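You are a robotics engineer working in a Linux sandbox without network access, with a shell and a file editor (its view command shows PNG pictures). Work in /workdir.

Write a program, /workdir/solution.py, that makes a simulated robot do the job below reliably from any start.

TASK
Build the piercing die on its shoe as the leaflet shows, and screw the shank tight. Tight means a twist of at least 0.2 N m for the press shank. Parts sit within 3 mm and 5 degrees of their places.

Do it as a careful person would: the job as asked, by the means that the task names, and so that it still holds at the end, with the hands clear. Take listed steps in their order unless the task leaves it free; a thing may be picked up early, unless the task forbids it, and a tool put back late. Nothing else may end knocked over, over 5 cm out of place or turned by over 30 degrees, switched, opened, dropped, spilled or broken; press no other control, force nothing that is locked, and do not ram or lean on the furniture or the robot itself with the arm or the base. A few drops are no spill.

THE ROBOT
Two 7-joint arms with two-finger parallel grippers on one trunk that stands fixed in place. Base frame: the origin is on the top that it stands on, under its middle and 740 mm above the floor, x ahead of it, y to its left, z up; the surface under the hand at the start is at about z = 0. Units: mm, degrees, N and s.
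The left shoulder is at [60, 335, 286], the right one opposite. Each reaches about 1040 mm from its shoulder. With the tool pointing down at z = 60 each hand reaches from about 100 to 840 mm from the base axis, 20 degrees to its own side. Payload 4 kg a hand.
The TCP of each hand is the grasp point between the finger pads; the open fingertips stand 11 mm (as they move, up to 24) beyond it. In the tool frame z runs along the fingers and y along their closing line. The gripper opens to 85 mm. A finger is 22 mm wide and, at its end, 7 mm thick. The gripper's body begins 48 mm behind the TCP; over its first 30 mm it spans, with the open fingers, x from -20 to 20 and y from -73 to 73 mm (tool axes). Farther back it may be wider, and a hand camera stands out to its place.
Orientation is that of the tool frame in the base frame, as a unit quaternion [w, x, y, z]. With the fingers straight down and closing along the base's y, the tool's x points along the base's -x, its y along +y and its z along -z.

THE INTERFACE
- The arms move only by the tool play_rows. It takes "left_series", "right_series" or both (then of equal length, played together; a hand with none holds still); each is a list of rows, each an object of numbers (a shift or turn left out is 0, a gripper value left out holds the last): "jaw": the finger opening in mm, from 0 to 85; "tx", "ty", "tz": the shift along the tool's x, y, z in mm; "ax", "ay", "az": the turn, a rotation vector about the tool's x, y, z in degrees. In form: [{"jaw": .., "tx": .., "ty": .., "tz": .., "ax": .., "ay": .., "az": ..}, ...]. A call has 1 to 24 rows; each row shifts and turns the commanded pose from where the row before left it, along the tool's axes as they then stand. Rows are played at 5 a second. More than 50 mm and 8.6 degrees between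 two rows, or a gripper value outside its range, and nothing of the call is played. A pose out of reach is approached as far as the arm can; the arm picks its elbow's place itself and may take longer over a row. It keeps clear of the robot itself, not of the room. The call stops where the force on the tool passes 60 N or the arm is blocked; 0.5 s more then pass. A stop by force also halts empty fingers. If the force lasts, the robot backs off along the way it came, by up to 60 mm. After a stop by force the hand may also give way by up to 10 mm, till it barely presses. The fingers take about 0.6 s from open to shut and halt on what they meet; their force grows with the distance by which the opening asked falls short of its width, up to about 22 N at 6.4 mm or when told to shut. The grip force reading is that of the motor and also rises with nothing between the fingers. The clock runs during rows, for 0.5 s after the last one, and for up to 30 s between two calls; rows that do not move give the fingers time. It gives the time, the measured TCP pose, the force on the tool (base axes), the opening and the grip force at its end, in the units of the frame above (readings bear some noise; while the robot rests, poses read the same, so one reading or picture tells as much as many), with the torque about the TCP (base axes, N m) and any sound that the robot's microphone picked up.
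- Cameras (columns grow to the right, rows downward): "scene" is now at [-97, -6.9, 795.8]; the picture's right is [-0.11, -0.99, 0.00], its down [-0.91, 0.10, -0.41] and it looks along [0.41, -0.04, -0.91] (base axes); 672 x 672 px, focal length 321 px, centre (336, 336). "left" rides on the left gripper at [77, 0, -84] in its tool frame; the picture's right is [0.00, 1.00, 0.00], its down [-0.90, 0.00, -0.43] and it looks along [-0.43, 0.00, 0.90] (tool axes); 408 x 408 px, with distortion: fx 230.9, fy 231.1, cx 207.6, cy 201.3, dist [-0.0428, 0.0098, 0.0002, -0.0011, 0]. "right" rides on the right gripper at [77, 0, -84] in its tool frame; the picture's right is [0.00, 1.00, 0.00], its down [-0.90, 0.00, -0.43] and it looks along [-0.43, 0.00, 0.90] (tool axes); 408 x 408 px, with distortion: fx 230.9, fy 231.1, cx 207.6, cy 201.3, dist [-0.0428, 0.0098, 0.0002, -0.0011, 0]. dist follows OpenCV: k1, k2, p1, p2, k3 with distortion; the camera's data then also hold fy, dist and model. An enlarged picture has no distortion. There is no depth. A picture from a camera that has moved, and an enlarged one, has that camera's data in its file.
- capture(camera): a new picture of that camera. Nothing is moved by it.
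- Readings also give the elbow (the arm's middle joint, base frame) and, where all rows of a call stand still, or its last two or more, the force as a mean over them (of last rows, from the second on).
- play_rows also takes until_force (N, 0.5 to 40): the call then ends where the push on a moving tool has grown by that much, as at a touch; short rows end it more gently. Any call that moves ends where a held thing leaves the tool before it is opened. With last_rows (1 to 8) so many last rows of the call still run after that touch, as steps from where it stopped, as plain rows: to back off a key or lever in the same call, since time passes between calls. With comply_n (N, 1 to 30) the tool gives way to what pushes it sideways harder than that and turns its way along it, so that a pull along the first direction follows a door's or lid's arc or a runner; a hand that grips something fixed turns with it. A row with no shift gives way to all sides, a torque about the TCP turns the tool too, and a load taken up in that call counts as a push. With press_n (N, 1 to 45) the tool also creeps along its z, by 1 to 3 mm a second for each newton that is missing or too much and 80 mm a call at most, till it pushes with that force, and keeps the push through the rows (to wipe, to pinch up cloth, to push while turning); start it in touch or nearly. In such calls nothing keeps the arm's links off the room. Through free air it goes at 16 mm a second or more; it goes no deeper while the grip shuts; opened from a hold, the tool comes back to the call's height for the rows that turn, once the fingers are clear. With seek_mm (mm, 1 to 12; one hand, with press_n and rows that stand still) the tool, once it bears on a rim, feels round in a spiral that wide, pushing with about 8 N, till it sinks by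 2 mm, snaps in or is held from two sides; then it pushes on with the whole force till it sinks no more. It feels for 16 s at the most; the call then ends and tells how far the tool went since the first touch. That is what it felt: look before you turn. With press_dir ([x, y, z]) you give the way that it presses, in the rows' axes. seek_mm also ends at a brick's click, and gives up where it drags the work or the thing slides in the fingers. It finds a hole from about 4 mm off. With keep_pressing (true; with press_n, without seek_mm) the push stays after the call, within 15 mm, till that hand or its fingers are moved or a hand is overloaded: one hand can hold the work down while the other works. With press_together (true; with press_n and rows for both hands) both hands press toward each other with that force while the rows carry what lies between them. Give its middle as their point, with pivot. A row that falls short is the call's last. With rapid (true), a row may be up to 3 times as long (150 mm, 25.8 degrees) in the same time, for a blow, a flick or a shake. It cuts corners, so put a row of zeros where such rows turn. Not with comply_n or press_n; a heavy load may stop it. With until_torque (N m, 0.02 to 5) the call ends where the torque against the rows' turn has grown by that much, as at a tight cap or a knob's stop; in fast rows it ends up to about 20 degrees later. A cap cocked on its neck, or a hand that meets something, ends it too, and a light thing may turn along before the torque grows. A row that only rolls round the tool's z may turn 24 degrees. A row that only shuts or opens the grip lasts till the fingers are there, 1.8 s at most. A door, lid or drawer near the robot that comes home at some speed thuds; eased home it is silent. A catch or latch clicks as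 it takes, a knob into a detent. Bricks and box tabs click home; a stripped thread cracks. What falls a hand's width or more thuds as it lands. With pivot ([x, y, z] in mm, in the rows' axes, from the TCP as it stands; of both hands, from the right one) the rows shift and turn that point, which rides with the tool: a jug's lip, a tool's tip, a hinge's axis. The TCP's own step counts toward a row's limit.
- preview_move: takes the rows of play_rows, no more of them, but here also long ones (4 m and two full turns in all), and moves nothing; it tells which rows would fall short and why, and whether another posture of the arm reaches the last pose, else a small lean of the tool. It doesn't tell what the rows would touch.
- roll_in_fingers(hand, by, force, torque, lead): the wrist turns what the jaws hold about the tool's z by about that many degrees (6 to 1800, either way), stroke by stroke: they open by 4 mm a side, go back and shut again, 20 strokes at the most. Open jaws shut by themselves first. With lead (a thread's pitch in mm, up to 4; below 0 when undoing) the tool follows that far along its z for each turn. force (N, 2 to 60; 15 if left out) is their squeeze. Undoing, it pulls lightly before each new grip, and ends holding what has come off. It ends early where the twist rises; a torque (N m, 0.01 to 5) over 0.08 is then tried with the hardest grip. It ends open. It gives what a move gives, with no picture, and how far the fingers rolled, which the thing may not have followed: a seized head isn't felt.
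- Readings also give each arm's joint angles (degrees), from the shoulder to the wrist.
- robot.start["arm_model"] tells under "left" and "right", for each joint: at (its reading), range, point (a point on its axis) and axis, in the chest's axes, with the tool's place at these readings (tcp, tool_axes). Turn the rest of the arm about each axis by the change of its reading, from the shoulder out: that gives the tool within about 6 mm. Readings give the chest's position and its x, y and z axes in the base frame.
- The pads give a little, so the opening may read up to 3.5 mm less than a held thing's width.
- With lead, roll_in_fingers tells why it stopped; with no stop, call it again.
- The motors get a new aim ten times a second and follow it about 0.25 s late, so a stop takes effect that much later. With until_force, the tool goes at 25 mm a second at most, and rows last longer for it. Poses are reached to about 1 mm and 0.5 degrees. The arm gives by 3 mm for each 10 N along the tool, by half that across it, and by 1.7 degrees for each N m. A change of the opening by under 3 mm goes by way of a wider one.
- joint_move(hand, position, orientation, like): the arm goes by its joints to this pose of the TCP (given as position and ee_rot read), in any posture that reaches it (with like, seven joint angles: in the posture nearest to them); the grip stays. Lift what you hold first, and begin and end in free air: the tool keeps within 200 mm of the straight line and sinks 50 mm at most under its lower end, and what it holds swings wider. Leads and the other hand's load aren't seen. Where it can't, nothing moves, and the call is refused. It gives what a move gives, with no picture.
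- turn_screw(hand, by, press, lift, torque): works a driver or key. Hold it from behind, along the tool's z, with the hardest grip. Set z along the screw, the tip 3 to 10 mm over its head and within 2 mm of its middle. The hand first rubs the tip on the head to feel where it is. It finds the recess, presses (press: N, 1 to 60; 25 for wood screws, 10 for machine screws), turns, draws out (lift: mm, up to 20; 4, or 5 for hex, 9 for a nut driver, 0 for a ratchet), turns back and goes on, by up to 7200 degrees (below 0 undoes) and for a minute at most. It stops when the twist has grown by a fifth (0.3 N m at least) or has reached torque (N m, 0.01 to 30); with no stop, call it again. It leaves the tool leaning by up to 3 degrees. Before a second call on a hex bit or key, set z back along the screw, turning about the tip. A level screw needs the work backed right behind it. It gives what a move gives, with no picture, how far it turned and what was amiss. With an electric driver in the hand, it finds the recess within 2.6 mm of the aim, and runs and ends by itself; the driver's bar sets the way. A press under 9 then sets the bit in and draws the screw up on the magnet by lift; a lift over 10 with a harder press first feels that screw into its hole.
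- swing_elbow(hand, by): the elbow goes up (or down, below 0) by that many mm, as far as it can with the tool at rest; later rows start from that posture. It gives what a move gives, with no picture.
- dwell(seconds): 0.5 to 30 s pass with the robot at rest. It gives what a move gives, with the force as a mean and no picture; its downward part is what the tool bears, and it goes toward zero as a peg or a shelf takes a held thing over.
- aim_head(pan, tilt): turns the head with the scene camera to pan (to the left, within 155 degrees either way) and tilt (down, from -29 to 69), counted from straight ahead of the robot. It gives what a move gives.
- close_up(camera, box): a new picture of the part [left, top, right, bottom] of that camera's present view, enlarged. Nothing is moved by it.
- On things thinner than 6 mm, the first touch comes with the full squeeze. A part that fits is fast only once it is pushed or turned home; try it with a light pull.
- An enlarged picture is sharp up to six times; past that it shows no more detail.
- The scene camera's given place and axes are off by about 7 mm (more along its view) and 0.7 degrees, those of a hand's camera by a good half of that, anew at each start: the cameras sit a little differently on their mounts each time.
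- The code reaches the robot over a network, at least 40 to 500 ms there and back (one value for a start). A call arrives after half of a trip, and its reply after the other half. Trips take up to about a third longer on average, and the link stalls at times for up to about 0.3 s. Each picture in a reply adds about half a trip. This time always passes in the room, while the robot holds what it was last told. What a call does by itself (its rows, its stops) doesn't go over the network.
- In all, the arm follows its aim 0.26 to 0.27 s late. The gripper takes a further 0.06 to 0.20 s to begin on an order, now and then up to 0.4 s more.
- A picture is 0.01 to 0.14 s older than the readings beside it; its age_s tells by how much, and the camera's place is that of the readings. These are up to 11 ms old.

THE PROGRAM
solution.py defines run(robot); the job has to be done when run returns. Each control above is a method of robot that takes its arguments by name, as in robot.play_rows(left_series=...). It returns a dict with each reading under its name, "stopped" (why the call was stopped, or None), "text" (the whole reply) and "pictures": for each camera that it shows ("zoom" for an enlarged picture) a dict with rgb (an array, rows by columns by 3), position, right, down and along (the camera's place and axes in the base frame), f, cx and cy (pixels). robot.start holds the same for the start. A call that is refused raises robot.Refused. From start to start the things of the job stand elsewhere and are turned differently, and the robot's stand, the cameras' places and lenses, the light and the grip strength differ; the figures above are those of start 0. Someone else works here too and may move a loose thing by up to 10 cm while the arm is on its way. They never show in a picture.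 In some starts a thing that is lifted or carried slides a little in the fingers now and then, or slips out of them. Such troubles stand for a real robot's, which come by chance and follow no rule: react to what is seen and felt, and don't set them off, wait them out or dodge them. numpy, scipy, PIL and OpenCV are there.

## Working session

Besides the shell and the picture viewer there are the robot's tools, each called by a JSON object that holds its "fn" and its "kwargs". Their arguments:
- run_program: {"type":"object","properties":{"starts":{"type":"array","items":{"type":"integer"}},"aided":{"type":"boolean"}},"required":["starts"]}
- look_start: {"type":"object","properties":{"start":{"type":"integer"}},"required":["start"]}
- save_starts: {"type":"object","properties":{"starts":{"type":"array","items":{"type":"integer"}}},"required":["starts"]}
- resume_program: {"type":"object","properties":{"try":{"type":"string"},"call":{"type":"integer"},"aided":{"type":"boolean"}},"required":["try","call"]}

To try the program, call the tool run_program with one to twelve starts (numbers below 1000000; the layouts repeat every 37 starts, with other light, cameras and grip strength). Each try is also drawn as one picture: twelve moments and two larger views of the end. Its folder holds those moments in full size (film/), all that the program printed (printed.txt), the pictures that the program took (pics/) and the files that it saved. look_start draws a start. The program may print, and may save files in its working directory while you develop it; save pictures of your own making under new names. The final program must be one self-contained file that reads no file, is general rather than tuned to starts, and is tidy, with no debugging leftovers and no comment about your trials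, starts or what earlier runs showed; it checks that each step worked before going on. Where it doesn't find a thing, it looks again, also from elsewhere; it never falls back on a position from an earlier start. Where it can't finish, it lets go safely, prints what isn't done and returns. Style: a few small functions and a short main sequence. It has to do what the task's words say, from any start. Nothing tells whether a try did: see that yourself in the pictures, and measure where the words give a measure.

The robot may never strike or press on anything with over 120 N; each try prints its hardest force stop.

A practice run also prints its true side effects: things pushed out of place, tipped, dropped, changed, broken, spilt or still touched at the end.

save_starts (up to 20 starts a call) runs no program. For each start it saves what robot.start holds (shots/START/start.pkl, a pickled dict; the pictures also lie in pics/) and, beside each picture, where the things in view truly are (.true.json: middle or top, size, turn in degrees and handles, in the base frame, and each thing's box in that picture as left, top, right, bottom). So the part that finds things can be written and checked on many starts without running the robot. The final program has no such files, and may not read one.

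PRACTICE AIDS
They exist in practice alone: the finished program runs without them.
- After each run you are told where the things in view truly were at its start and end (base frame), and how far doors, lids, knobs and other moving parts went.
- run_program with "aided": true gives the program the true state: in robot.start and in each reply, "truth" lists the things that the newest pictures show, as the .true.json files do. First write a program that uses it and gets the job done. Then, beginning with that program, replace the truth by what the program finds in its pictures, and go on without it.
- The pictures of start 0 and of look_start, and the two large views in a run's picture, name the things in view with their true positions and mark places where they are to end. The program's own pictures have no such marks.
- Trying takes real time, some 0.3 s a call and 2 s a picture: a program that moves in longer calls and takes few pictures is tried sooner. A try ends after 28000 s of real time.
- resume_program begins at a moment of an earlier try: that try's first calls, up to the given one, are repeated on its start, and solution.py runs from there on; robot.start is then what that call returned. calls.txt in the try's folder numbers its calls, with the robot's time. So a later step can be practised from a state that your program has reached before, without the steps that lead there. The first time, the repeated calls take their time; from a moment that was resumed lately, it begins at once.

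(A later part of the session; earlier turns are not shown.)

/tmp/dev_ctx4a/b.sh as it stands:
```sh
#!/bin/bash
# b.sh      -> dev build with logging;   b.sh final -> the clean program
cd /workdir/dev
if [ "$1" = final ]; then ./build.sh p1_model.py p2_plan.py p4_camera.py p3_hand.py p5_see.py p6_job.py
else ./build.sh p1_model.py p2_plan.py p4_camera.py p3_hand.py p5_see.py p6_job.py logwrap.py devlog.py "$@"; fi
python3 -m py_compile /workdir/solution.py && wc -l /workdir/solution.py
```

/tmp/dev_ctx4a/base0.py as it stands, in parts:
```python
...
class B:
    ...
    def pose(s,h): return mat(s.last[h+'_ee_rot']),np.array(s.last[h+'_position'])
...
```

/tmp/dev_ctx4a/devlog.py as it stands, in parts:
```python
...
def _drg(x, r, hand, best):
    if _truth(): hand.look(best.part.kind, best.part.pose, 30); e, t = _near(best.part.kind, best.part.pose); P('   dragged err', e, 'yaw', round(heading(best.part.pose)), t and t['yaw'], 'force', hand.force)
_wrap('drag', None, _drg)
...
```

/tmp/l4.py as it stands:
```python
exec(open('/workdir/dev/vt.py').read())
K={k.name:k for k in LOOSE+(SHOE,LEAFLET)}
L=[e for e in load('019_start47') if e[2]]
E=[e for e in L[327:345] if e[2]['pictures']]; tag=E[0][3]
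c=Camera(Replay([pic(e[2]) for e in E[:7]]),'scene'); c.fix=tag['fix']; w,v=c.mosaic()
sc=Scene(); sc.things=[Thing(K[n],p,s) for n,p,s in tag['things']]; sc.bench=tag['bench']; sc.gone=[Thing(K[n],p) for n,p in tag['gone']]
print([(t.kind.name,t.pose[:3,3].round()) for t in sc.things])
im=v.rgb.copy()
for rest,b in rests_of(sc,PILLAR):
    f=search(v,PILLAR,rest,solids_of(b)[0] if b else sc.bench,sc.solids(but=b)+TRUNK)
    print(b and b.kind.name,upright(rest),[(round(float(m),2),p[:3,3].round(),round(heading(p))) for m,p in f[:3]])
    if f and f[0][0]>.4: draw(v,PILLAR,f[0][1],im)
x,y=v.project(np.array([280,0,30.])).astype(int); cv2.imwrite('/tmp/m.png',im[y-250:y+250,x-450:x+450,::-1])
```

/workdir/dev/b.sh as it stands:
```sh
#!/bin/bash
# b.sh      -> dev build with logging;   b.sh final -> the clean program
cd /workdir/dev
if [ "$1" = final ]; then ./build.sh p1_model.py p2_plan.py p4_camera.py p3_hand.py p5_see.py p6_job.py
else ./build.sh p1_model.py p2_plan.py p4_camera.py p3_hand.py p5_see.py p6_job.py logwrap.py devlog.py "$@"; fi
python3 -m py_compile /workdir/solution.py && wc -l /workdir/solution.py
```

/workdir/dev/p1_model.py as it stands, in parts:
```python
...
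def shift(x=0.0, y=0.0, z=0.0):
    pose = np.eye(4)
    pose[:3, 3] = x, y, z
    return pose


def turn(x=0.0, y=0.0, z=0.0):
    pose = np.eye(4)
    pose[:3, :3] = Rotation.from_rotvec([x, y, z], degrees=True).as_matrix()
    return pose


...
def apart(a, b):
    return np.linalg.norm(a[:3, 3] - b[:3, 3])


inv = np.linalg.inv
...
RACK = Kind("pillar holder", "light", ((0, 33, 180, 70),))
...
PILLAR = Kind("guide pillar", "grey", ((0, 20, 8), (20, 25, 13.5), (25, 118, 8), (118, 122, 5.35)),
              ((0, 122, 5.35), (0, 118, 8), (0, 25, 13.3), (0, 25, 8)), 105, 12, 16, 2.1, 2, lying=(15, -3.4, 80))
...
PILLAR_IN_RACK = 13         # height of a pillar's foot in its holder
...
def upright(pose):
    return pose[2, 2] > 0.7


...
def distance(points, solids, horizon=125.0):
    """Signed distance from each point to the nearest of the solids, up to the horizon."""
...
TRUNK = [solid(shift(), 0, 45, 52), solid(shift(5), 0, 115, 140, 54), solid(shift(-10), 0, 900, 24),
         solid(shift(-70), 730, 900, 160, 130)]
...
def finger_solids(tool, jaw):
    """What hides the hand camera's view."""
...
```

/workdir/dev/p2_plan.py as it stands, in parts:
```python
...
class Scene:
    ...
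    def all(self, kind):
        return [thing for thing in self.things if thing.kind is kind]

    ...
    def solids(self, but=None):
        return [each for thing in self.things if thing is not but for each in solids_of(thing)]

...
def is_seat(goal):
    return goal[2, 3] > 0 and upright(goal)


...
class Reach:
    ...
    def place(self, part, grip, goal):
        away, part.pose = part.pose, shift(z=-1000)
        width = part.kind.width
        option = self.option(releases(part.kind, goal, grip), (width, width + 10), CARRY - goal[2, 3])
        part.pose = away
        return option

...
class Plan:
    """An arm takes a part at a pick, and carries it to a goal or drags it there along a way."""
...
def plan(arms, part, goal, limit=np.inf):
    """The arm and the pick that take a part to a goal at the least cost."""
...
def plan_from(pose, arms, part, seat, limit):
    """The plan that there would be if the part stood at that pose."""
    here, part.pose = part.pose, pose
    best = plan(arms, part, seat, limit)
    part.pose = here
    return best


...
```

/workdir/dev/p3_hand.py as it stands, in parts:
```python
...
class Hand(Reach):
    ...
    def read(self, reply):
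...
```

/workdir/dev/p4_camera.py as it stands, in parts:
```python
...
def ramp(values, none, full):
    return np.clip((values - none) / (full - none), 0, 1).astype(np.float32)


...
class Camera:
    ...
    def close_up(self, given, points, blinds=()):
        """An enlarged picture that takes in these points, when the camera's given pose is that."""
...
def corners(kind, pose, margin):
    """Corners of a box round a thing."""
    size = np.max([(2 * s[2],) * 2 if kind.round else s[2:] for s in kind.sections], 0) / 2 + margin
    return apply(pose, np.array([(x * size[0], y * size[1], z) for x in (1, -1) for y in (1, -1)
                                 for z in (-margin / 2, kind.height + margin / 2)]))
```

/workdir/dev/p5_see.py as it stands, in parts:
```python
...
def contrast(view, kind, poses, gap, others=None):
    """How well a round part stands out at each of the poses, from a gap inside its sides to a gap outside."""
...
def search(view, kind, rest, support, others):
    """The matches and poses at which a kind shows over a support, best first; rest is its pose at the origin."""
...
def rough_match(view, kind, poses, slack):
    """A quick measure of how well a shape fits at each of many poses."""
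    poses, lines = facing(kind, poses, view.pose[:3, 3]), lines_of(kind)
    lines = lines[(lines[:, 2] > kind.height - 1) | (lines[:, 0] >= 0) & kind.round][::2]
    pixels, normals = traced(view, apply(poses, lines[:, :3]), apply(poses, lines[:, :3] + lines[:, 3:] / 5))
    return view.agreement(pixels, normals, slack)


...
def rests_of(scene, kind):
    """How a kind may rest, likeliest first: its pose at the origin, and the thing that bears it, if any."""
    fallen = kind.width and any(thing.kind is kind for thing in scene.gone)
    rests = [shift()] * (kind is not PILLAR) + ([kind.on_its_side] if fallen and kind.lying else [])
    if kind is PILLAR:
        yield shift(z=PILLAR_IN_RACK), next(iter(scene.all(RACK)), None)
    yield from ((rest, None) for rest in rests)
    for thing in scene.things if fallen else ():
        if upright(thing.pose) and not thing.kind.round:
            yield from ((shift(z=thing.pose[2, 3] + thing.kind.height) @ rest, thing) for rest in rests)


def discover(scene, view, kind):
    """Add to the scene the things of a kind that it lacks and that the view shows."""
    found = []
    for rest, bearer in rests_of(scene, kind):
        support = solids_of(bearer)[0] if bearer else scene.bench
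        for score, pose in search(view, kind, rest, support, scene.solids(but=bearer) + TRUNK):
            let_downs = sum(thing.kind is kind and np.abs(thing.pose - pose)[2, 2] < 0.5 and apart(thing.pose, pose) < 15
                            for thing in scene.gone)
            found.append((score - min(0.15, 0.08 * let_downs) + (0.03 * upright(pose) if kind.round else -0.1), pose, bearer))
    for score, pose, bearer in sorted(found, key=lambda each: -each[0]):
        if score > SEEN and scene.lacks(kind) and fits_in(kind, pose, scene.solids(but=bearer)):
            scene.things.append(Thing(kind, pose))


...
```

```bash
cd /workdir/dev && python3 - <<'E'
def sub(f,a,b):
    s=open(f).read(); assert s.count(a)==1,(f,a,s.count(a)); open(f,'w').write(s.replace(a,b))
sub('p5_see.py','''    rests = [shift()] * (kind is not PILLAR) + ([kind.on_its_side] if fallen and kind.lying else [])
    if kind is PILLAR:
        yield shift(z=PILLAR_IN_RACK), next(iter(scene.all(RACK)), None)
    yield from ((rest, None) for rest in rests)
    for thing in scene.things if fallen else ():
        if upright(thing.pose) and not thing.kind.round:
            yield from ((shift(z=thing.pose[2, 3] + thing.kind.height) @ rest, thing) for rest in rests)
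''','''    standing, lying = [shift()], [kind.on_its_side] if fallen and kind.lying else []
    if kind is PILLAR:
        yield shift(z=PILLAR_IN_RACK), next(iter(scene.all(RACK)), None)
    if fallen or kind is not PILLAR:
        yield from ((rest, None) for rest in standing + lying)
    for thing in scene.things if fallen else ():
        if upright(thing.pose) and not thing.kind.round:
            top = shift(z=thing.pose[2, 3] + thing.kind.height)
            yield from ((top @ rest, thing) for rest in (lying if kind is PILLAR else standing + lying))


def credit(scene, kind, pose):
    """What speaks for a find beside its match: a shape that is seldom mimicked, and no let-down at that place."""
    rare = -0.1 if not kind.round else 0.03 if upright(pose) else 0.06 * (kind is PILLAR)
    let_downs = sum(thing.kind is kind and upright(thing.pose) == upright(pose) and apart(thing.pose, pose) < 15
                    for thing in scene.gone)
    return rare - min(0.15, 0.08 * let_downs)
''')
sub('p5_see.py','''        for score, pose in search(view, kind, rest, support, scene.solids(but=bearer) + TRUNK):
            let_downs = sum(thing.kind is kind and np.abs(thing.pose - pose)[2, 2] < 0.5 and apart(thing.pose, pose) < 15
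                            for thing in scene.gone)
            found.append((score - min(0.15, 0.08 * let_downs) + (0.03 * upright(pose) if kind.round else -0.1), pose, bearer))
''','''        for score, pose in search(view, kind, rest, support, scene.solids(but=bearer) + TRUNK):
            found.append((score + credit(scene, kind, pose), pose, bearer))
''')
E
export OMP_NUM_THREADS=1; cd /workdir; python3 /tmp/l4.py; dev/b.sh final; awk 'length>120 {print FILENAME": "FNR": "length}' dev/p*.py | wc -l;  awk 'length>120 {print FILENAME":"FNR": "$0}' dev/p*.py
```

```text
[('shoe', array([590.,  90.,   0.])), ('leaflet', array([613., 327., 132.])), ('pillar holder', array([256., 145.,   0.])), ('shank holder', array([850., 176.,   0.])), ('top plate', array([985.,  37.,   0.])), ('punch plate', array([ 767., -129.,    0.])), ('die spring', array([ 497., -125.,    0.])), ('die spring', array([445., 143.,   0.])), ('die button', array([610.,  90.,  25.])), ('guide pillar', array([197., 152.,  13.])), ('press shank', array([663., 164.,   0.])), ('round punch', array([471., -77.,   0.])), ('round punch', array([619., -81.,   0.])), ('die block', array([590.,  90.,  25.])), ('die button', array([570.,  90.,  25.])), ('stripper bridge', array([590.,  90.,  41.]))]
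pillar holder True [(0.34, array([199., 128.,  13.]), 0), (0.28, array([236., 122.,  13.]), 0), (0.27, array([271., 118.,  13.]), 0)]
None True [(0.34, array([423., -72.,   0.]), 0), (0.27, array([558., -75.,   0.]), 0), (0.23, array([ 653., -112.,    0.]), 0)]
None False [(0.58, array([ 234., -140.,   15.]), 17), (0.58, array([ 234., -140.,   15.]), 17), (0.55, array([ 234., -140.,   15.]), 17)]
shoe False [(0.22, array([602., 134.,  40.]), 179), (0.22, array([602., 134.,  40.]), 179), (0.18, array([648., 133.,  40.]), 179)]
pillar holder False [(0.23, array([434., 141.,  48.]), -160), (0.22, array([440., 131.,  48.]), 171), (0.2, array([339.,  89.,  48.]), 134)]
shank holder False [(0.32, array([885.,  27.,  48.]), 104), (0.31, array([713., 235.,  48.]), -13), (0.21, array([779., 111.,  48.]), 47)]
top plate False [(0.09, array([849.,  45.,  31.]), -21)]
punch plate False [(0.27, array([ 837., -194.,   31.]), 131), (0.1, array([ 632., -129.,   31.]), 13)]
die block False []
stripper bridge False [(0.28, array([526., 130.,  70.]), -14), (0.24, array([525., 131.,  70.]), -17)]
1486 /workdir/solution.py
14
dev/p2_plan.py:130:             moment = np.linalg.norm((19 * links[:len(use), 5] + 21 * links[:len(use), -1] + (12 + load) * tools[use, :3, 3]
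dev/p2_plan.py:158:         tools = tools[-(goal @ inv(part.pose) @ tools)[:, 2, 2] > np.cos(np.radians(4 + (kind.lean if is_seat(goal) else 50)))]
dev/p2_plan.py:229:         rests = rests * (kind.height < 2 * kind.width) + [turn(z=angle) @ kind.on_its_side for angle in range(0, 360, 90)]
dev/p2_plan.py:240:             best = plan(arms, part, spot, limit) if plan_from(spot, arms, part, seat, 8 if upright(spot) else 20).arm else Plan()
dev/p3_hand.py:39:         return self.camera.close_up(self.pose @ self.mount, corners(kind, pose, margin), finger_solids(self.pose, self.opening))
dev/p4_camera.py:50:         wood = ramp(warm + yellow, 0.3, 0.5) * ramp(warm, 0.65, 0.5) * ramp(yellow - warm, 0.6, 0.4) * ramp(warm, 0.1, 0.2)
dev/p4_camera.py:125:                 tile.rgb = cv2.convertScaleAbs(tile.rgb, alpha=whole.rgb[y:y + size, x:x + size].mean() / tile.rgb.mean())
dev/p5_see.py:12:         return np.c_[np.linspace(a, b, count), np.tile(np.subtract(b, a) / np.linalg.norm(np.subtract(b, a)), (count, 1))]
dev/p5_see.py:39:     return np.array([(x * (size[0] / 2 - 6), y * (size[1] / 2 - 7), top) for x in np.linspace(-1, 1, 7) for y in (1, -1)])
dev/p5_see.py:57:     for steps, screens in ((np.r_[1.5, 3:100:3, 100:300:8], solids), ((lengths - np.arange(30, 160, 3)).clip(1.5), view.blinds)):
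dev/p5_see.py:69:         seen &= (distance(points + (points - view.pose[:3, 3]) / 60, own) > -1) | (np.arange(len(points)) < 16 * len(kind.rings))
dev/p5_see.py:114:     frame, spread, dice = shift(*(pose @ shift(z=kind.height * 0.8))[:3, 3]), np.array(spread, float), np.random.default_rng(0)
dev/p5_see.py:188:             shape = rough_match(view, kind, trials, 0.45 * step * scale) if upright(rest) else contrast(view, kind, trials, 3)
dev/p5_see.py:226:     doubt = np.ravel([(7, 7, 12, 0.7, 0.7, 0.7) if camera.name == "scene" else (4, 4, 6, 0.4, 0.4, 0.4) for camera in cameras])
```

```bash
cd /workdir/dev && python3 - <<'E'
def sub(f,a,b):
    s=open(f).read(); assert s.count(a)==1,(f,a,s.count(a)); open(f,'w').write(s.replace(a,b))
sub('p2_plan.py','''            moment = np.linalg.norm((19 * links[:len(use), 5] + 21 * links[:len(use), -1] + (12 + load) * tools[use, :3, 3]
                                     - (52 + load) * self.shoulder)[:, :2], axis=1) / 1000
''','''            levers = np.stack([links[:len(use), 5], links[:len(use), -1], tools[use, :3, 3]], -1)
            moment = np.linalg.norm(((levers - self.shoulder[:, None]) @ [19, 21, 12 + load])[:, :2], axis=1) / 1000
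''')
sub('p2_plan.py','''        tools = tools[-(goal @ inv(part.pose) @ tools)[:, 2, 2] > np.cos(np.radians(4 + (kind.lean if is_seat(goal) else 50)))]
''','''        most = 4 + (kind.lean if is_seat(goal) else 50)
        tools = tools[-(goal @ inv(part.pose) @ tools)[:, 2, 2] > np.cos(np.radians(most))]
''')
sub('p2_plan.py','''        rests = rests * (kind.height < 2 * kind.width) + [turn(z=angle) @ kind.on_its_side for angle in range(0, 360, 90)]
''','''        rests = rests if kind.height < 2 * kind.width else []
        rests += [turn(z=angle) @ kind.on_its_side for angle in range(0, 360, 90)]
''')
sub('p2_plan.py','''            best = plan(arms, part, spot, limit) if plan_from(spot, arms, part, seat, 8 if upright(spot) else 20).arm else Plan()
''','''            onward = plan_from(spot, arms, part, seat, 8 if upright(spot) else 20)
            best = plan(arms, part, spot, limit) if onward.arm else Plan()
''')
sub('p3_hand.py','''        return self.camera.close_up(self.pose @ self.mount, corners(kind, pose, margin), finger_solids(self.pose, self.opening))
''','''        fingers = finger_solids(self.pose, self.opening)
        return self.camera.close_up(self.pose @ self.mount, corners(kind, pose, margin), fingers)
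''')
sub('p4_camera.py','''        wood = ramp(warm + yellow, 0.3, 0.5) * ramp(warm, 0.65, 0.5) * ramp(yellow - warm, 0.6, 0.4) * ramp(warm, 0.1, 0.2)
''','''        wood = ramp(warm + yellow, 0.3, 0.5) * ramp(yellow - warm, 0.6, 0.4)
        wood *= ramp(warm, 0.1, 0.2) * ramp(warm, 0.65, 0.5)
''')
sub('p4_camera.py','''                tile.rgb = cv2.convertScaleAbs(tile.rgb, alpha=whole.rgb[y:y + size, x:x + size].mean() / tile.rgb.mean())
''','''                gain = whole.rgb[y:y + size, x:x + size].mean() / tile.rgb.mean()
                tile.rgb = cv2.convertScaleAbs(tile.rgb, alpha=gain)
''')
sub('p5_see.py','''        return np.c_[np.linspace(a, b, count), np.tile(np.subtract(b, a) / np.linalg.norm(np.subtract(b, a)), (count, 1))]
''','''        along = np.subtract(b, a)
        return np.c_[np.linspace(a, b, count), np.tile(along / np.linalg.norm(along), (count, 1))]
''')
sub('p5_see.py','''    return np.array([(x * (size[0] / 2 - 6), y * (size[1] / 2 - 7), top) for x in np.linspace(-1, 1, 7) for y in (1, -1)])
''','''    return np.array([(x * (size[0] / 2 - 6), y * (size[1] / 2 - 7), top)
                     for x in np.linspace(-1, 1, 7) for y in (1, -1)])
''')
sub('p5_see.py','''    for steps, screens in ((np.r_[1.5, 3:100:3, 100:300:8], solids), ((lengths - np.arange(30, 160, 3)).clip(1.5), view.blinds)):
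''','''    near_thing, near_camera = np.r_[1.5, 3:100:3, 100:300:8], (lengths - np.arange(30, 160, 3)).clip(1.5)
    for steps, screens in ((near_thing, solids), (near_camera, view.blinds)):
''')
sub('p5_see.py','''        seen &= (distance(points + (points - view.pose[:3, 3]) / 60, own) > -1) | (np.arange(len(points)) < 16 * len(kind.rings))
''','''        outermost = distance(points + (points - view.pose[:3, 3]) / 60, own) > -1
        seen &= outermost | (np.arange(len(points)) < 16 * len(kind.rings))
''')
sub('p5_see.py','''    frame, spread, dice = shift(*(pose @ shift(z=kind.height * 0.8))[:3, 3]), np.array(spread, float), np.random.default_rng(0)
    frame[:3, :3] = axes
''','''    spread, dice = np.array(spread, float), np.random.default_rng(0)
    frame = shift(*(pose @ shift(z=kind.height * 0.8))[:3, 3])
    frame[:3, :3] = axes
''')
sub('p5_see.py','''            shape = rough_match(view, kind, trials, 0.45 * step * scale) if upright(rest) else contrast(view, kind, trials, 3)
''','''            shape = (rough_match(view, kind, trials, 0.45 * step * scale) if upright(rest)
                     else contrast(view, kind, trials, 3))
''')
sub('p5_see.py','''    doubt = np.ravel([(7, 7, 12, 0.7, 0.7, 0.7) if camera.name == "scene" else (4, 4, 6, 0.4, 0.4, 0.4) for camera in cameras])
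''','''    doubt = np.ravel([(7, 7, 12, 0.7, 0.7, 0.7) if camera.name == "scene" else (4, 4, 6, 0.4, 0.4, 0.4)
                      for camera in cameras])
''')
E
export OMP_NUM_THREADS=1; cd /workdir; dev/b.sh final; awk 'length>120 {print FILENAME":"FNR": "$0}' dev/p*.py; python3 dev/names.py | grep -v _R; head -30 dev/mock.py; python3 /tmp/l4.py | sed -n 4p
```

```text
1499 /workdir/solution.py
unused {'run'}
unused members {'force'}
import sys,pickle,json,os,copy,numpy as np
os.makedirs('/tmp/mock',exist_ok=True); os.chdir('/tmp/mock')
exec(open('/workdir/solution.py').read())
exec(open('/workdir/dev/truth.py').read())
def find_shoe(cell):
    T=cell.robot.start['truth']; sh=true_shoe(T); cell.scene.things=[sh]+[true_thing(t) for t in T if t['name']=='leaflet']; cell.scene.bench=solid(sh.pose@shift(y=-60),-200,0,1300,800); return cell.head.mosaic()[1]
def calibrate(*a): pass
def review(scene,view):
    if len(scene.things)==2: scene.things+=[true_thing(t) for t in _R.start['truth'] if t['name']!='leaflet']
fit=lambda v,k,p,*a,**kw:p
match=lambda *a:1
tint=lambda *a:[1]
class Mock:
    class Refused(Exception): pass
    def __init__(s,n):
        s.start=pickle.load(open(f'/workdir/shots/{n}/start.pkl','rb')); s.T=json.load(open(f'/workdir/shots/{n}/pics/000_scene.true.json'))['things']
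        s.start['truth']=copy.deepcopy(s.T); s.st={k:v for k,v in s.start.items() if k!='pictures'}; s.h={n:Hand(s,n,None) for n in('left','right')}; s.held=None; s.t=0
    def rep(s,**k):
        r=dict(s.st,text='',stopped=None,pictures={},clock=round(s.t))
        for n,h in s.h.items():
            x,y,z,w=Rotation.from_matrix(h.pose[:3,:3]).as_quat(); r.update({n+'_position':h.pose[:3,3].tolist(),n+'_ee_rot':[w,x,y,z],n+'_joint angles':(h.joints*h.signs).tolist(),n+'_opening':h.opening})
        if s.held:
            h,t,g=s.held; p=h.pose@g; t['centre']=(p@shift(z=KINDS[t['name']].height/2))[:3,3].tolist(); t['foot_top_z']=[p[2,3],0]; t['yaw']=heading(p)
        r['truth']=copy.deepcopy(s.T); r.update(k); return r
    def play_rows(s,**k):
        n='left' if 'left_series' in k else 'right'; h=s.h[n]; s.t+=.6+.2*len(k[n+'_series'])
        for r in k[n+'_series']:
            v=[r.get(a,0) for a in('tx','ty','tz','ax','ay','az')]; assert np.linalg.norm(v[:3])<=50 and np.linalg.norm(v[3:])<=8.6; h.pose=h.pose@nudge(v)
            if 'jaw' in r:
                h.opening=r['jaw']; s.held=None
None False [(0.58, array([ 234., -140.,   15.]), 17), (0.58, array([ 234., -140.,   15.]), 17), (0.55, array([ 234., -140.,   15.]), 17)]
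```

```bash
cd /workdir && export OMP_NUM_THREADS=1; sed -i '/self.force = np.array(reply/d' dev/p3_hand.py && sed -i "s/, 'force', hand.force)/)/" dev/devlog.py && dev/b.sh && timeout 500 python3 dev/mock.py 3 600; cat /tmp/mock/out.txt | tail -5; dev/b.sh final; python3 dev/names.py
```

```text
1597 /workdir/solution.py
The die is built and its shank is tight.
. 1.] 0 call 332
   locate 12 press shank m 0 err [0. 0. 0.] call 336
plan press shank l c1 [ 424. -163.   69.] lean -0  call 337
   locate 8 press shank m 0 err [0. 0. 0.] call 339
   locate 4 press shank m 0 err [0. 0. 0.] call 342
   held m 0 moved [-0.  0.  0.] tilt 0.0 err [-0. -0.  0.] 0 call 346
   held m 0 moved [0. 0. 0.] tilt 0.0 err [-0.  0.  0.] 0 call 349
   seated m 0 err [-0. -0.  1.] 0 call 354
   stop 358 roll_in_fingers the twist at the wrist rose to the torque asked for
   seated m 0 err [-0. -0. -9.] 0 call 360
>> The die is built and its shank is tight. call 360 clock 385

   seated m 0 err [-0. -0.  1.] 0 call 354
   stop 358 roll_in_fingers the twist at the wrist rose to the torque asked for
   seated m 0 err [-0. -0. -9.] 0 call 360
>> The die is built and its shank is tight. call 360 clock 385
 call 361 clock 386
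1498 /workdir/solution.py
unused {'run'}
unused members set()
```

{"fn": "run_program", "kwargs": {"starts": [20,21,22,23,24,25]}}

```text
start 20: the program ran to its end; ended at 1014 s after 515 calls; force stops 0; side effects: none; picture: runs/020_start20/film.png
truly, at the start (base frame, mm): guide pillar middle [397.0, 229.0, 74.0], turned -101.0 degrees; die button middle [234.0, -165.0, 8.0], turned -118.0 degrees; die spring middle [168.0, 78.0, 25.0], turned -99.0 degrees; round punch middle [216.0, -126.0, 29.0], turned -123.0 degrees; guide pillar middle [389.0, 185.0, 74.0], turned -101.0 degrees; die button middle [427.0, 0.0, 8.0], turned 99.0 degrees; die spring middle [188.0, -238.0, 25.0], turned -166.0 degrees; round punch middle [168.0, -51.0, 29.0], turned -49.0 degrees; die block middle [256.0, 46.0, 8.0], turned 110.0 degrees; stripper bridge middle [286.0, 196.0, 7.0], turned -83.0 degrees; punch plate middle [210.0, -502.0, 8.0], turned -100.0 degrees; top plate middle [487.0, -514.0, 8.0], turned 24.0 degrees; press shank middle [414.0, -191.0, 34.0], turned -77.0 degrees; shank holder middle [425.0, -400.0, 17.0], turned -90.0 degrees; leaflet middle [574.0, -140.0, 133.0], turned -90.0 degrees; pillar holder middle [386.0, 170.0, 17.0], turned -101.0 degrees
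truly, at the end (base frame, mm): guide pillar middle [340.0, -218.0, 66.0], turned -86.0 degrees; guide pillar middle [340.0, -62.0, 66.0], turned -85.0 degrees; die button middle [340.0, -160.0, 33.0], turned 109.0 degrees; die block middle [340.0, -140.0, 33.0], turned 90.0 degrees; stripper bridge middle [340.0, -140.0, 48.0], turned -90.0 degrees; punch plate middle [340.0, -140.0, 88.0], turned 90.0 degrees; top plate middle [340.0, -140.0, 104.0], turned 90.0 degrees; press shank middle [340.0, -140.0, 120.0], turned -75.0 degrees; leaflet middle [574.0, -140.0, 133.0], turned -90.0 degrees; shank holder middle [425.0, -400.0, 17.0], turned -90.0 degrees; pillar holder middle [386.0, 170.0, 17.0], turned -101.0 degrees
The die is built and its shank is tight.

start 21: the program ran to its end; ended at 765 s after 476 calls; force stops 0; side effects: none; picture: runs/020_start21/film.png
truly, at the start (base frame, mm): guide pillar middle [207.0, 108.0, 74.0], turned -42.0 degrees; die button middle [113.0, -108.0, 8.0], turned -76.0 degrees; die spring middle [252.0, -308.0, 25.0], turned -36.0 degrees; round punch middle [479.0, -116.0, 29.0], turned -131.0 degrees; guide pillar middle [241.0, 78.0, 74.0], turned -42.0 degrees; die button middle [266.0, -201.0, 8.0], turned -99.0 degrees; die spring middle [423.0, -33.0, 25.0], turned 147.0 degrees; round punch middle [334.0, 136.0, 29.0], turned 1.0 degrees; die block middle [-13.0, -131.0, 8.0], turned -162.0 degrees; stripper bridge middle [145.0, 215.0, 7.0], turned -80.0 degrees; punch plate middle [319.0, -418.0, 8.0], turned 26.0 degrees; top plate middle [598.0, -455.0, 8.0], turned -45.0 degrees; press shank middle [590.0, -334.0, 34.0], turned 58.0 degrees; leaflet middle [575.0, 24.0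, 133.0], turned -45.0 degrees; pillar holder middle [252.0, 68.0, 17.0], turned -42.0 degrees; shank holder middle [654.0, -265.0, 17.0], turned -45.0 degrees
truly, at the end (base frame, mm): guide pillar middle [465.0, -197.0, 66.0], turned -73.0 degrees; round punch middle [396.0, -127.0, 78.0], turned -128.0 degrees; guide pillar middle [355.0, -86.0, 66.0], turned -57.0 degrees; die button middle [396.0, -127.0, 33.0], turned -90.0 degrees; die spring middle [355.0, -87.0, 55.0], turned 160.0 degrees; round punch middle [424.0, -155.0, 78.0], turned -43.0 degrees; die block middle [410.0, -141.0, 33.0], turned -45.0 degrees; stripper bridge middle [410.0, -141.0, 48.0], turned -45.0 degrees; punch plate middle [410.0, -141.0, 88.0], turned 135.0 degrees; top plate middle [410.0, -141.0, 104.0], turned -45.0 degrees; press shank middle [410.0, -141.0, 120.0], turned 63.0 degrees; leaflet middle [575.0, 24.0, 133.0], turned -45.0 degrees; pillar holder middle [252.0, 68.0, 17.0], turned -42.0 degrees; shank holder middle [654.0, -265.0, 17.0], turned -45.0 degrees
Trying again: the die button is not where it was.
The die is built and its shank is tight.

start 22: the program ran to its end; ended at 876 s after 481 calls; force stops 0; side effects: none; picture: runs/020_start22/film.png
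truly, at the start (base frame, mm): guide pillar middle [217.0, 35.0, 74.0], turned 10.0 degrees; die button middle [641.0, 183.0, 8.0], turned -104.0 degrees; die spring middle [518.0, -64.0, 25.0], turned -46.0 degrees; round punch middle [218.0, 171.0, 29.0], turned 60.0 degrees; guide pillar middle [262.0, 44.0, 74.0], turned 10.0 degrees; die button middle [439.0, 42.0, 8.0], turned -160.0 degrees; die spring middle [703.0, -53.0, 25.0], turned 153.0 degrees; round punch middle [463.0, -11.0, 29.0], turned -8.0 degrees; die block middle [576.0, -186.0, 8.0], turned -138.0 degrees; stripper bridge middle [431.0, -92.0, 7.0], turned -5.0 degrees; punch plate middle [944.0, 29.0, 8.0], turned -38.0 degrees; top plate middle [786.0, -42.0, 8.0], turned 77.0 degrees; press shank middle [675.0, 29.0, 34.0], turned 125.0 degrees; leaflet middle [568.0, 321.0, 133.0], turned 2.0 degrees; pillar holder middle [276.0, 46.0, 17.0], turned 10.0 degrees
truly, at the end (base frame, mm): guide pillar middle [512.0, 90.0, 66.0], turned 71.0 degrees; die button middle [610.0, 90.0, 33.0], turned -28.0 degrees; die spring middle [513.0, 90.0, 55.0], turned -44.0 degrees; round punch middle [570.0, 90.0, 78.0], turned 144.0 degrees; guide pillar middle [668.0, 89.0, 66.0], turned -5.0 degrees; die button middle [570.0, 89.0, 33.0], turned -74.0 degrees; die spring middle [669.0, 89.0, 55.0], turned 146.0 degrees; round punch middle [610.0, 90.0, 78.0], turned -11.0 degrees; die block middle [590.0, 90.0, 33.0], turned -180.0 degrees; stripper bridge middle [590.0, 90.0, 48.0], turned 0.0 degrees; punch plate middle [590.0, 90.0, 88.0], turned 0.0 degrees; top plate middle [590.0, 90.0, 104.0], turned 0.0 degrees; press shank middle [590.0, 90.0, 120.0], turned 128.0 degrees; leaflet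 middle [568.0, 321.0, 133.0], turned 2.0 degrees; shank holder middle [850.0, 175.0, 17.0], turned 0.0 degrees; pillar holder middle [276.0, 46.0, 17.0], turned 10.0 degrees
Trying again: the left hand was held up on its way.
The die is built and its shank is tight.

start 23: the program ran to its end; ended at 1146 s after 680 calls; force stops 0; side effects: none; picture: runs/020_start23/film.png
truly, at the start (base frame, mm): guide pillar middle [374.0, 310.0, 74.0], turned -96.0 degrees; die button middle [250.0, 126.0, 8.0], turned -7.0 degrees; die spring middle [144.0, -228.0, 25.0], turned 164.0 degrees; round punch middle [170.0, 88.0, 29.0], turned -33.0 degrees; guide pillar middle [369.0, 265.0, 74.0], turned -96.0 degrees; die button middle [224.0, 408.0, 8.0], turned -155.0 degrees; die spring middle [86.0, -4.0, 25.0], turned -58.0 degrees; round punch middle [274.0, 324.0, 29.0], turned -153.0 degrees; die block middle [190.0, 333.0, 8.0], turned 0.0 degrees; stripper bridge middle [171.0, 219.0, 7.0], turned 32.0 degrees; punch plate middle [168.0, -72.0, 8.0], turned 95.0 degrees; top plate middle [255.0, -303.0, 8.0], turned -106.0 degrees; press shank middle [393.0, -127.0, 34.0], turned -134.0 degrees; pillar holder middle [367.0, 251.0, 17.0], turned -96.0 degrees; leaflet middle [528.0, -24.0, 133.0], turned -90.0 degrees; shank holder middle [375.0, -300.0, 17.0], turned -90.0 degrees
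truly, at the end (base frame, mm): guide pillar middle [290.0, -118.0, 66.0], turned 159.0 degrees; die button middle [290.0, -20.0, 33.0], turned 113.0 degrees; die spring middle [291.0, 39.0, 55.0], turned 157.0 degrees; round punch middle [170.0, 88.0, 29.0], turned -33.0 degrees; guide pillar middle [290.0, 38.0, 66.0], turned -96.0 degrees; die button middle [290.0, -60.0, 33.0], turned -46.0 degrees; die spring middle [86.0, -4.0, 25.0], turned -58.0 degrees; round punch middle [274.0, 324.0, 29.0], turned -153.0 degrees; die block middle [290.0, -40.0, 33.0], turned 90.0 degrees; stripper bridge middle [290.0, -40.0, 48.0], turned -90.0 degrees; punch plate middle [168.0, -72.0, 8.0], turned 95.0 degrees; top plate middle [255.0, -303.0, 8.0], turned -106.0 degrees; press shank middle [393.0, -127.0, 34.0], turned -134.0 degrees; shank holder middle [375.0, -300.0, 17.0], turned -90.0 degrees; leaflet middle [528.0, -24.0, 133.0], turned -90.0 degrees; pillar holder middle [367.0, 251.0, 17.0], turned -96.0 degrees
Trying again: the die button is not where it was.
Trying again: no hand can get at the die spring.
Trying again: no hand can get at the die spring.
Trying again: no hand can get at the die spring.
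Trying again: no hand can get at the die spring.
Trying again: no hand can get at the die spring.
Trying again: no hand can get at the die spring.
Trying again: no hand can get at the die spring.
Trying again: no hand can get at the die spring.
Trying again: no hand can get at the die spring.
Trying again: no hand can get at the die spring.
Trying again: no hand can get at the die spring.
Trying again: no hand can get at the die spring.
Trying again: no hand can get at the die spring.
Trying again: no hand can get at the die spring.
Stopped: the die spring could not be seated. Not done: die spring, punch plate, round punch, round punch, top plate, press shank, tightening the shank

start 24: the program ran to its end; ended at 556 s after 474 calls; force stops 0; side effects: none; picture: runs/020_start24/film.png
truly, at the start (base frame, mm): guide pillar middle [191.0, 180.0, 74.0], turned -42.0 degrees; die button middle [53.0, 87.0, 8.0], turned 41.0 degrees; die spring middle [530.0, -131.0, 25.0], turned -44.0 degrees; round punch middle [386.0, -20.0, 29.0], turned 114.0 degrees; guide pillar middle [224.0, 150.0, 74.0], turned -42.0 degrees; die button middle [117.0, -14.0, 8.0], turned 19.0 degrees; die spring middle [153.0, -69.0, 25.0], turned 75.0 degrees; round punch middle [98.0, 260.0, 29.0], turned 58.0 degrees; die block middle [66.0, -185.0, 8.0], turned 67.0 degrees; stripper bridge middle [-1.0, 165.0, 7.0], turned 12.0 degrees; punch plate middle [288.0, -390.0, 8.0], turned 21.0 degrees; top plate middle [518.0, -343.0, 8.0], turned -20.0 degrees; press shank middle [404.0, -244.0, 34.0], turned -174.0 degrees; leaflet middle [505.0, 95.0, 133.0], turned -45.0 degrees; shank holder middle [583.0, -194.0, 17.0], turned -45.0 degrees; pillar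 holder middle [235.0, 140.0, 17.0], turned -42.0 degrees
truly, at the end (base frame, mm): guide pillar middle [395.0, -126.0, 66.0], turned -103.0 degrees; die spring middle [396.0, -126.0, 55.0], turned -27.0 degrees; round punch middle [326.0, -57.0, 78.0], turned 112.0 degrees; guide pillar middle [284.0, -16.0, 66.0], turned -72.0 degrees; round punch middle [98.0, 260.0, 29.0], turned 58.0 degrees; die block middle [340.0, -71.0, 33.0], turned 135.0 degrees; stripper bridge middle [339.0, -71.0, 48.0], turned -45.0 degrees; punch plate middle [339.0, -71.0, 88.0], turned 135.0 degrees; top plate middle [518.0, -343.0, 8.0], turned -20.0 degrees; press shank middle [404.0, -244.0, 34.0], turned -174.0 degrees; pillar holder middle [235.0, 140.0, 17.0], turned -42.0 degrees
Trying again: the right hand was held up on its way.
Trying again: the right hand was held up on its way.
Trying again: the right hand was held up on its way.
Trying again: the right hand was held up on its way.
Trying again: the right hand was held up on its way.
Trying again: the right hand was held up on its way.
Trying again: the right hand was held up on its way.
Trying again: the right hand was held up on its way.
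Trying again: the right hand was held up on its way.
Trying again: the right hand was held up on its way.
Trying again: the right hand was held up on its way.
Trying again: the right hand was held up on its way.
Trying again: the right hand was held up on its way.
Trying again: the right hand was held up on its way.
Stopped: the round punch could not be seated. Not done: round punch, top plate, press shank, tightening the shank

start 25: the program ran to its end; ended at 798 s after 477 calls; force stops 0; side effects: none; picture: runs/020_start25/film.png
truly, at the start (base frame, mm): guide pillar middle [535.0, 189.0, 74.0], turned -113.0 degrees; die button middle [305.0, -88.0, 8.0], turned -106.0 degrees; die spring middle [472.0, -61.0, 25.0], turned -5.0 degrees; round punch middle [500.0, 220.0, 29.0], turned -56.0 degrees; guide pillar middle [517.0, 148.0, 74.0], turned -113.0 degrees; die button middle [229.0, 54.0, 8.0], turned -58.0 degrees; die spring middle [138.0, -114.0, 25.0], turned -101.0 degrees; round punch middle [323.0, 32.0, 29.0], turned -135.0 degrees; die block middle [182.0, -284.0, 8.0], turned -135.0 degrees; stripper bridge middle [333.0, 211.0, 7.0], turned 150.0 degrees; punch plate middle [245.0, -439.0, 8.0], turned 5.0 degrees; top plate middle [473.0, -565.0, 8.0], turned 162.0 degrees; press shank middle [251.0, -143.0, 34.0], turned 41.0 degrees; leaflet middle [624.0, -190.0, 133.0], turned -90.0 degrees; pillar holder middle [511.0, 134.0, 17.0], turned -113.0 degrees; shank holder middle [475.0, -450.0, 17.0], turned -90.0 degrees
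truly, at the end (base frame, mm): guide pillar middle [390.0, -268.0, 66.0], turned -69.0 degrees; die spring middle [390.0, -111.0, 55.0], turned 6.0 degrees; round punch middle [389.0, -210.0, 78.0], turned -149.0 degrees; guide pillar middle [390.0, -112.0, 66.0], turned -83.0 degrees; die spring middle [390.0, -268.0, 55.0], turned -105.0 degrees; round punch middle [390.0, -170.0, 78.0], turned -146.0 degrees; die block middle [390.0, -190.0, 33.0], turned -90.0 degrees; stripper bridge middle [390.0, -190.0, 48.0], turned 90.0 degrees; punch plate middle [390.0, -190.0, 88.0], turned 90.0 degrees; top plate middle [390.0, -190.0, 104.0], turned -90.0 degrees; press shank middle [390.0, -190.0, 120.0], turned -4.0 degrees; leaflet middle [624.0, -190.0, 133.0], turned -90.0 degrees; shank holder middle [475.0, -450.0, 17.0], turned -90.0 degrees; pillar holder middle [511.0, 134.0, 17.0], turned -113.0 degrees
Trying again: the die block is not where it was.
Trying again: the stripper bridge is not where it was.
The die is built and its shank is tight.
```

View /workdir/runs/020_start23/film.png

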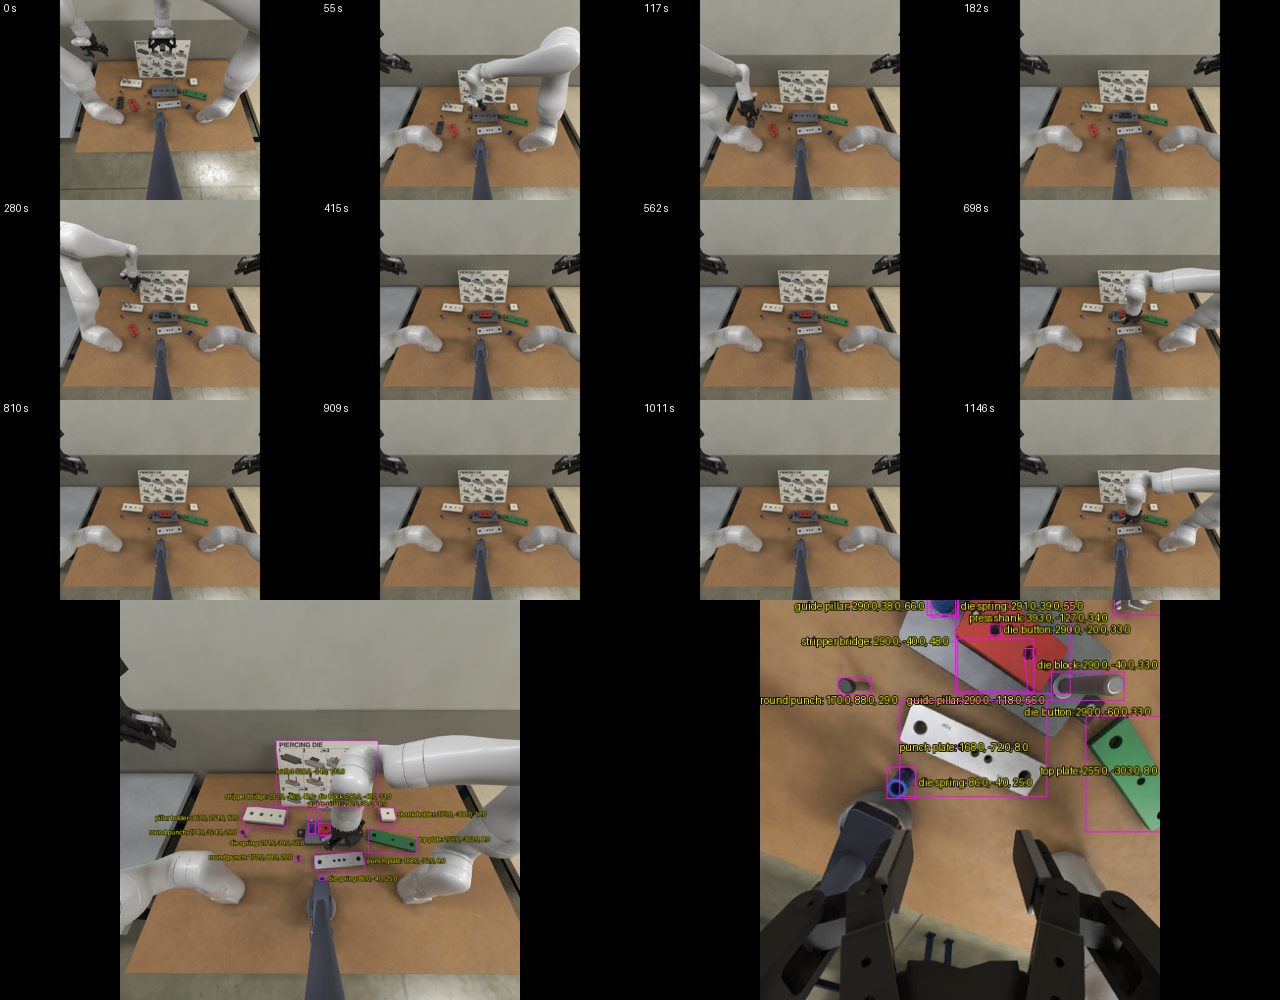

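View /workdir/runs/020_start24/film.png

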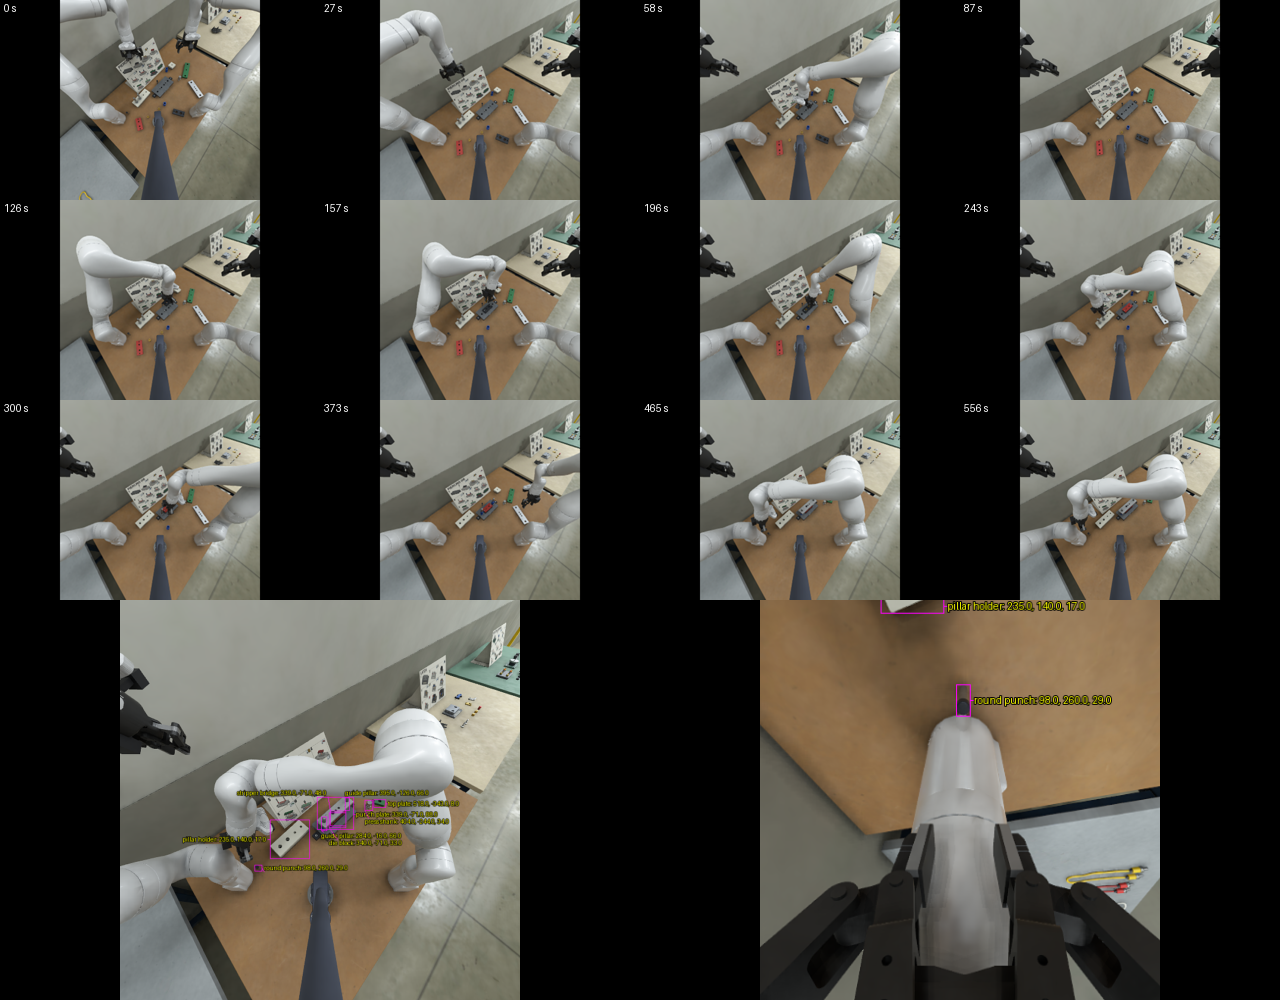

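```bash
cd /workdir; ls runs/020_start24 runs/020_start24/pics | head -30; tail -130 runs/020_start24/calls.txt | head -60 | cut -c1-260
```

```text
runs/020_start24:
calls.txt
film
film.png
pics
printed.txt
solution.py

runs/020_start24/pics:
000_left.json
000_left.png
000_right.json
000_right.png
000_scene.json
000_scene.png
006_scene.json
006_scene.png
007_zoom.json
007_zoom.png
008_zoom.json
008_zoom.png
009_zoom.json
009_zoom.png
010_zoom.json
010_zoom.png
011_zoom.json
011_zoom.png
012_zoom.json
012_zoom.png
016_zoom.json
345 430.1 s play_rows
346 430.2 s close_up
347 431.2 s play_rows
348 432.9 s play_rows
349 441.0 s joint_move
350 441.1 s close_up
351 441.4 s close_up
352 443.0 s play_rows
353 443.8 s play_rows
354 445.1 s play_rows
355 445.9 s play_rows
356 447.3 s play_rows
357 448.8 s play_rows
358 449.6 s joint_move
359 449.7 s close_up
360 449.9 s close_up
361 451.4 s play_rows
362 452.3 s play_rows
363 453.5 s play_rows
364 454.3 s play_rows
365 455.5 s play_rows
366 456.8 s play_rows
367 457.6 s joint_move
368 457.7 s close_up
369 458.0 s close_up
370 459.4 s play_rows
371 460.2 s play_rows
372 461.4 s play_rows
373 462.2 s play_rows
374 463.5 s play_rows
375 464.9 s play_rows
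376 465.8 s joint_move
377 465.9 s close_up
378 466.2 s close_up
379 467.9 s play_rows
380 468.7 s play_rows
381 469.9 s play_rows
382 470.7 s play_rows
383 472.0 s play_rows
384 473.4 s play_rows
385 474.3 s joint_move
386 474.4 s close_up
387 474.7 s close_up
388 476.3 s play_rows
389 477.1 s play_rows
390 478.3 s play_rows
391 479.1 s play_rows
392 480.4 s play_rows
393 481.8 s play_rows
394 482.6 s joint_move
395 482.7 s close_up
396 483.0 s close_up
397 484.7 s play_rows
398 485.5 s play_rows
399 486.7 s play_rows
400 487.5 s play_rows
401 488.8 s play_rows
402 490.1 s play_rows
403 490.9 s joint_move
404 491.0 s close_up
```

```bash
cd /workdir && ls runs/020_start23/pics | tail -40 | tr '\n' ' '; ls runs/020_start23/film; cat dev/e8.py | head -30; cat dev/mont.py
```

```text
691_zoom.json 691_zoom.png 693_zoom.json 693_zoom.png 695_zoom.json 695_zoom.png 698_zoom.json 698_zoom.png 701_zoom.json 701_zoom.png 703_zoom.json 703_zoom.png 705_scene.json 705_scene.png 706_zoom.json 706_zoom.png 707_zoom.json 707_zoom.png 708_zoom.json 708_zoom.png 709_zoom.json 709_zoom.png 710_zoom.json 710_zoom.png 711_zoom.json 711_zoom.png 713_zoom.json 713_zoom.png 716_zoom.json 716_zoom.png 718_zoom.json 718_zoom.png 720_zoom.json 720_zoom.png 723_zoom.json 723_zoom.png 726_zoom.json 726_zoom.png 728_zoom.json 728_zoom.png 00_0s.png
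01_55s.png
02_117s.png
03_182s.png
04_280s.png
05_415s.png
06_562s.png
07_698s.png
08_810s.png
09_909s.png
10_1011s.png
11_1146s.png


# ---- practice experiment: how do dropped parts land?
def _job(robot):
    cell = Cell(robot); scene = cell.scene
    get_ready(cell); find(cell, PUNCH, scene.shoe)
    parts = [t for k in (PILLAR, SHANK, PUNCH, BUTTON, SPRING, STRIPPER, BLOCK, PUNCH_PLATE, TOP_PLATE) for t in scene.all(k)]
    for i, part in enumerate(parts):
        try:
            cell.hands[0].rise(CARRY)
            if part not in scene.things: continue
            best = plan(cell.hands, part, part.pose, 22)
            if not best.arm: continue
            hand = cell.use(best.arm); hand.jaws(best.pick.jaw); hand.travel(best.pick.joints, best.pick.hover)
            locate(hand, part, 12); best = plan([hand], part, part.pose, 30); hand.go(best.pick.hover); at = part.pose.copy()
            grasp(hand, part, best.pick)
            if i % 2: hand.lift(-50)
            hand.part = None; hand.play([{'jaw': part.kind.width + 8}, {}, {}, {}]); cell.robot.dwell(seconds=3); scene.forget(part)
            if i % 2: hand.lift(50)
            hand.jaws(70); _tag('dropped', part=part.kind.name, at=at, **_state(hand)); hand.look(part.kind, at, 150)
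            P('DROP', part.kind.name, at[:3, 3], 110 if i % 2 else 160, [(t['centre'], t['tilt']) for t in _truth() if t['name'] == part.kind.name])
        except Trouble as e: P('skip', part.kind.name, e); cell.hands[0].part = None; cell.hands[0].jaws(70)
    cell.hands[0].rise(CARRY); cell.hands[0].park(); _tag('end', fix=cell.head.fix.copy(), bench=scene.bench, things=[(t.kind.name, t.pose.copy(), t.seated) for t in scene.things]); cell.head.mosaic(); cell.robot.capture(camera='scene')
    for t in list(_truth()):
        if t['tilt'] > 20 and t['name'] != 'leaflet' and t['centre'][2] > -20:
            for hand in cell.hands:
                v = hand.vantage(np.array(t['centre'], float), 160)
                if v.cost < np.inf:
                    cell.use(hand).travel(v.joints, v.tool); _tag('near', true=t, **_state(hand))
                    for m in (90, 45): hand.look(BUTTON, shift(*t['centre']), m)
import sys
from PIL import Image, ImageDraw
def mont(ims,out,cols=4,size=None,labels=None):
    ims=[Image.open(i).convert('RGB') if isinstance(i,str) else Image.fromarray(i) for i in ims]
    if size: ims=[i.resize((size,int(size*i.height/i.width)),Image.LANCZOS) for i in ims]
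    w=max(i.width for i in ims); h=max(i.height for i in ims)
    W=Image.new('RGB',(w*min(cols,len(ims)),h*((len(ims)+cols-1)//cols)))
    for k,i in enumerate(ims):
        if labels: ImageDraw.Draw(i).text((3,3),str(labels[k]),fill=(255,255,0))
        W.paste(i,((k%cols)*w,(k//cols)*h))
    W.save(out)
if __name__=='__main__':
    mont(sys.argv[4:],sys.argv[1],int(sys.argv[2]),int(sys.argv[3]) or None,[a.split('/')[-1] for a in sys.argv[4:]])
```

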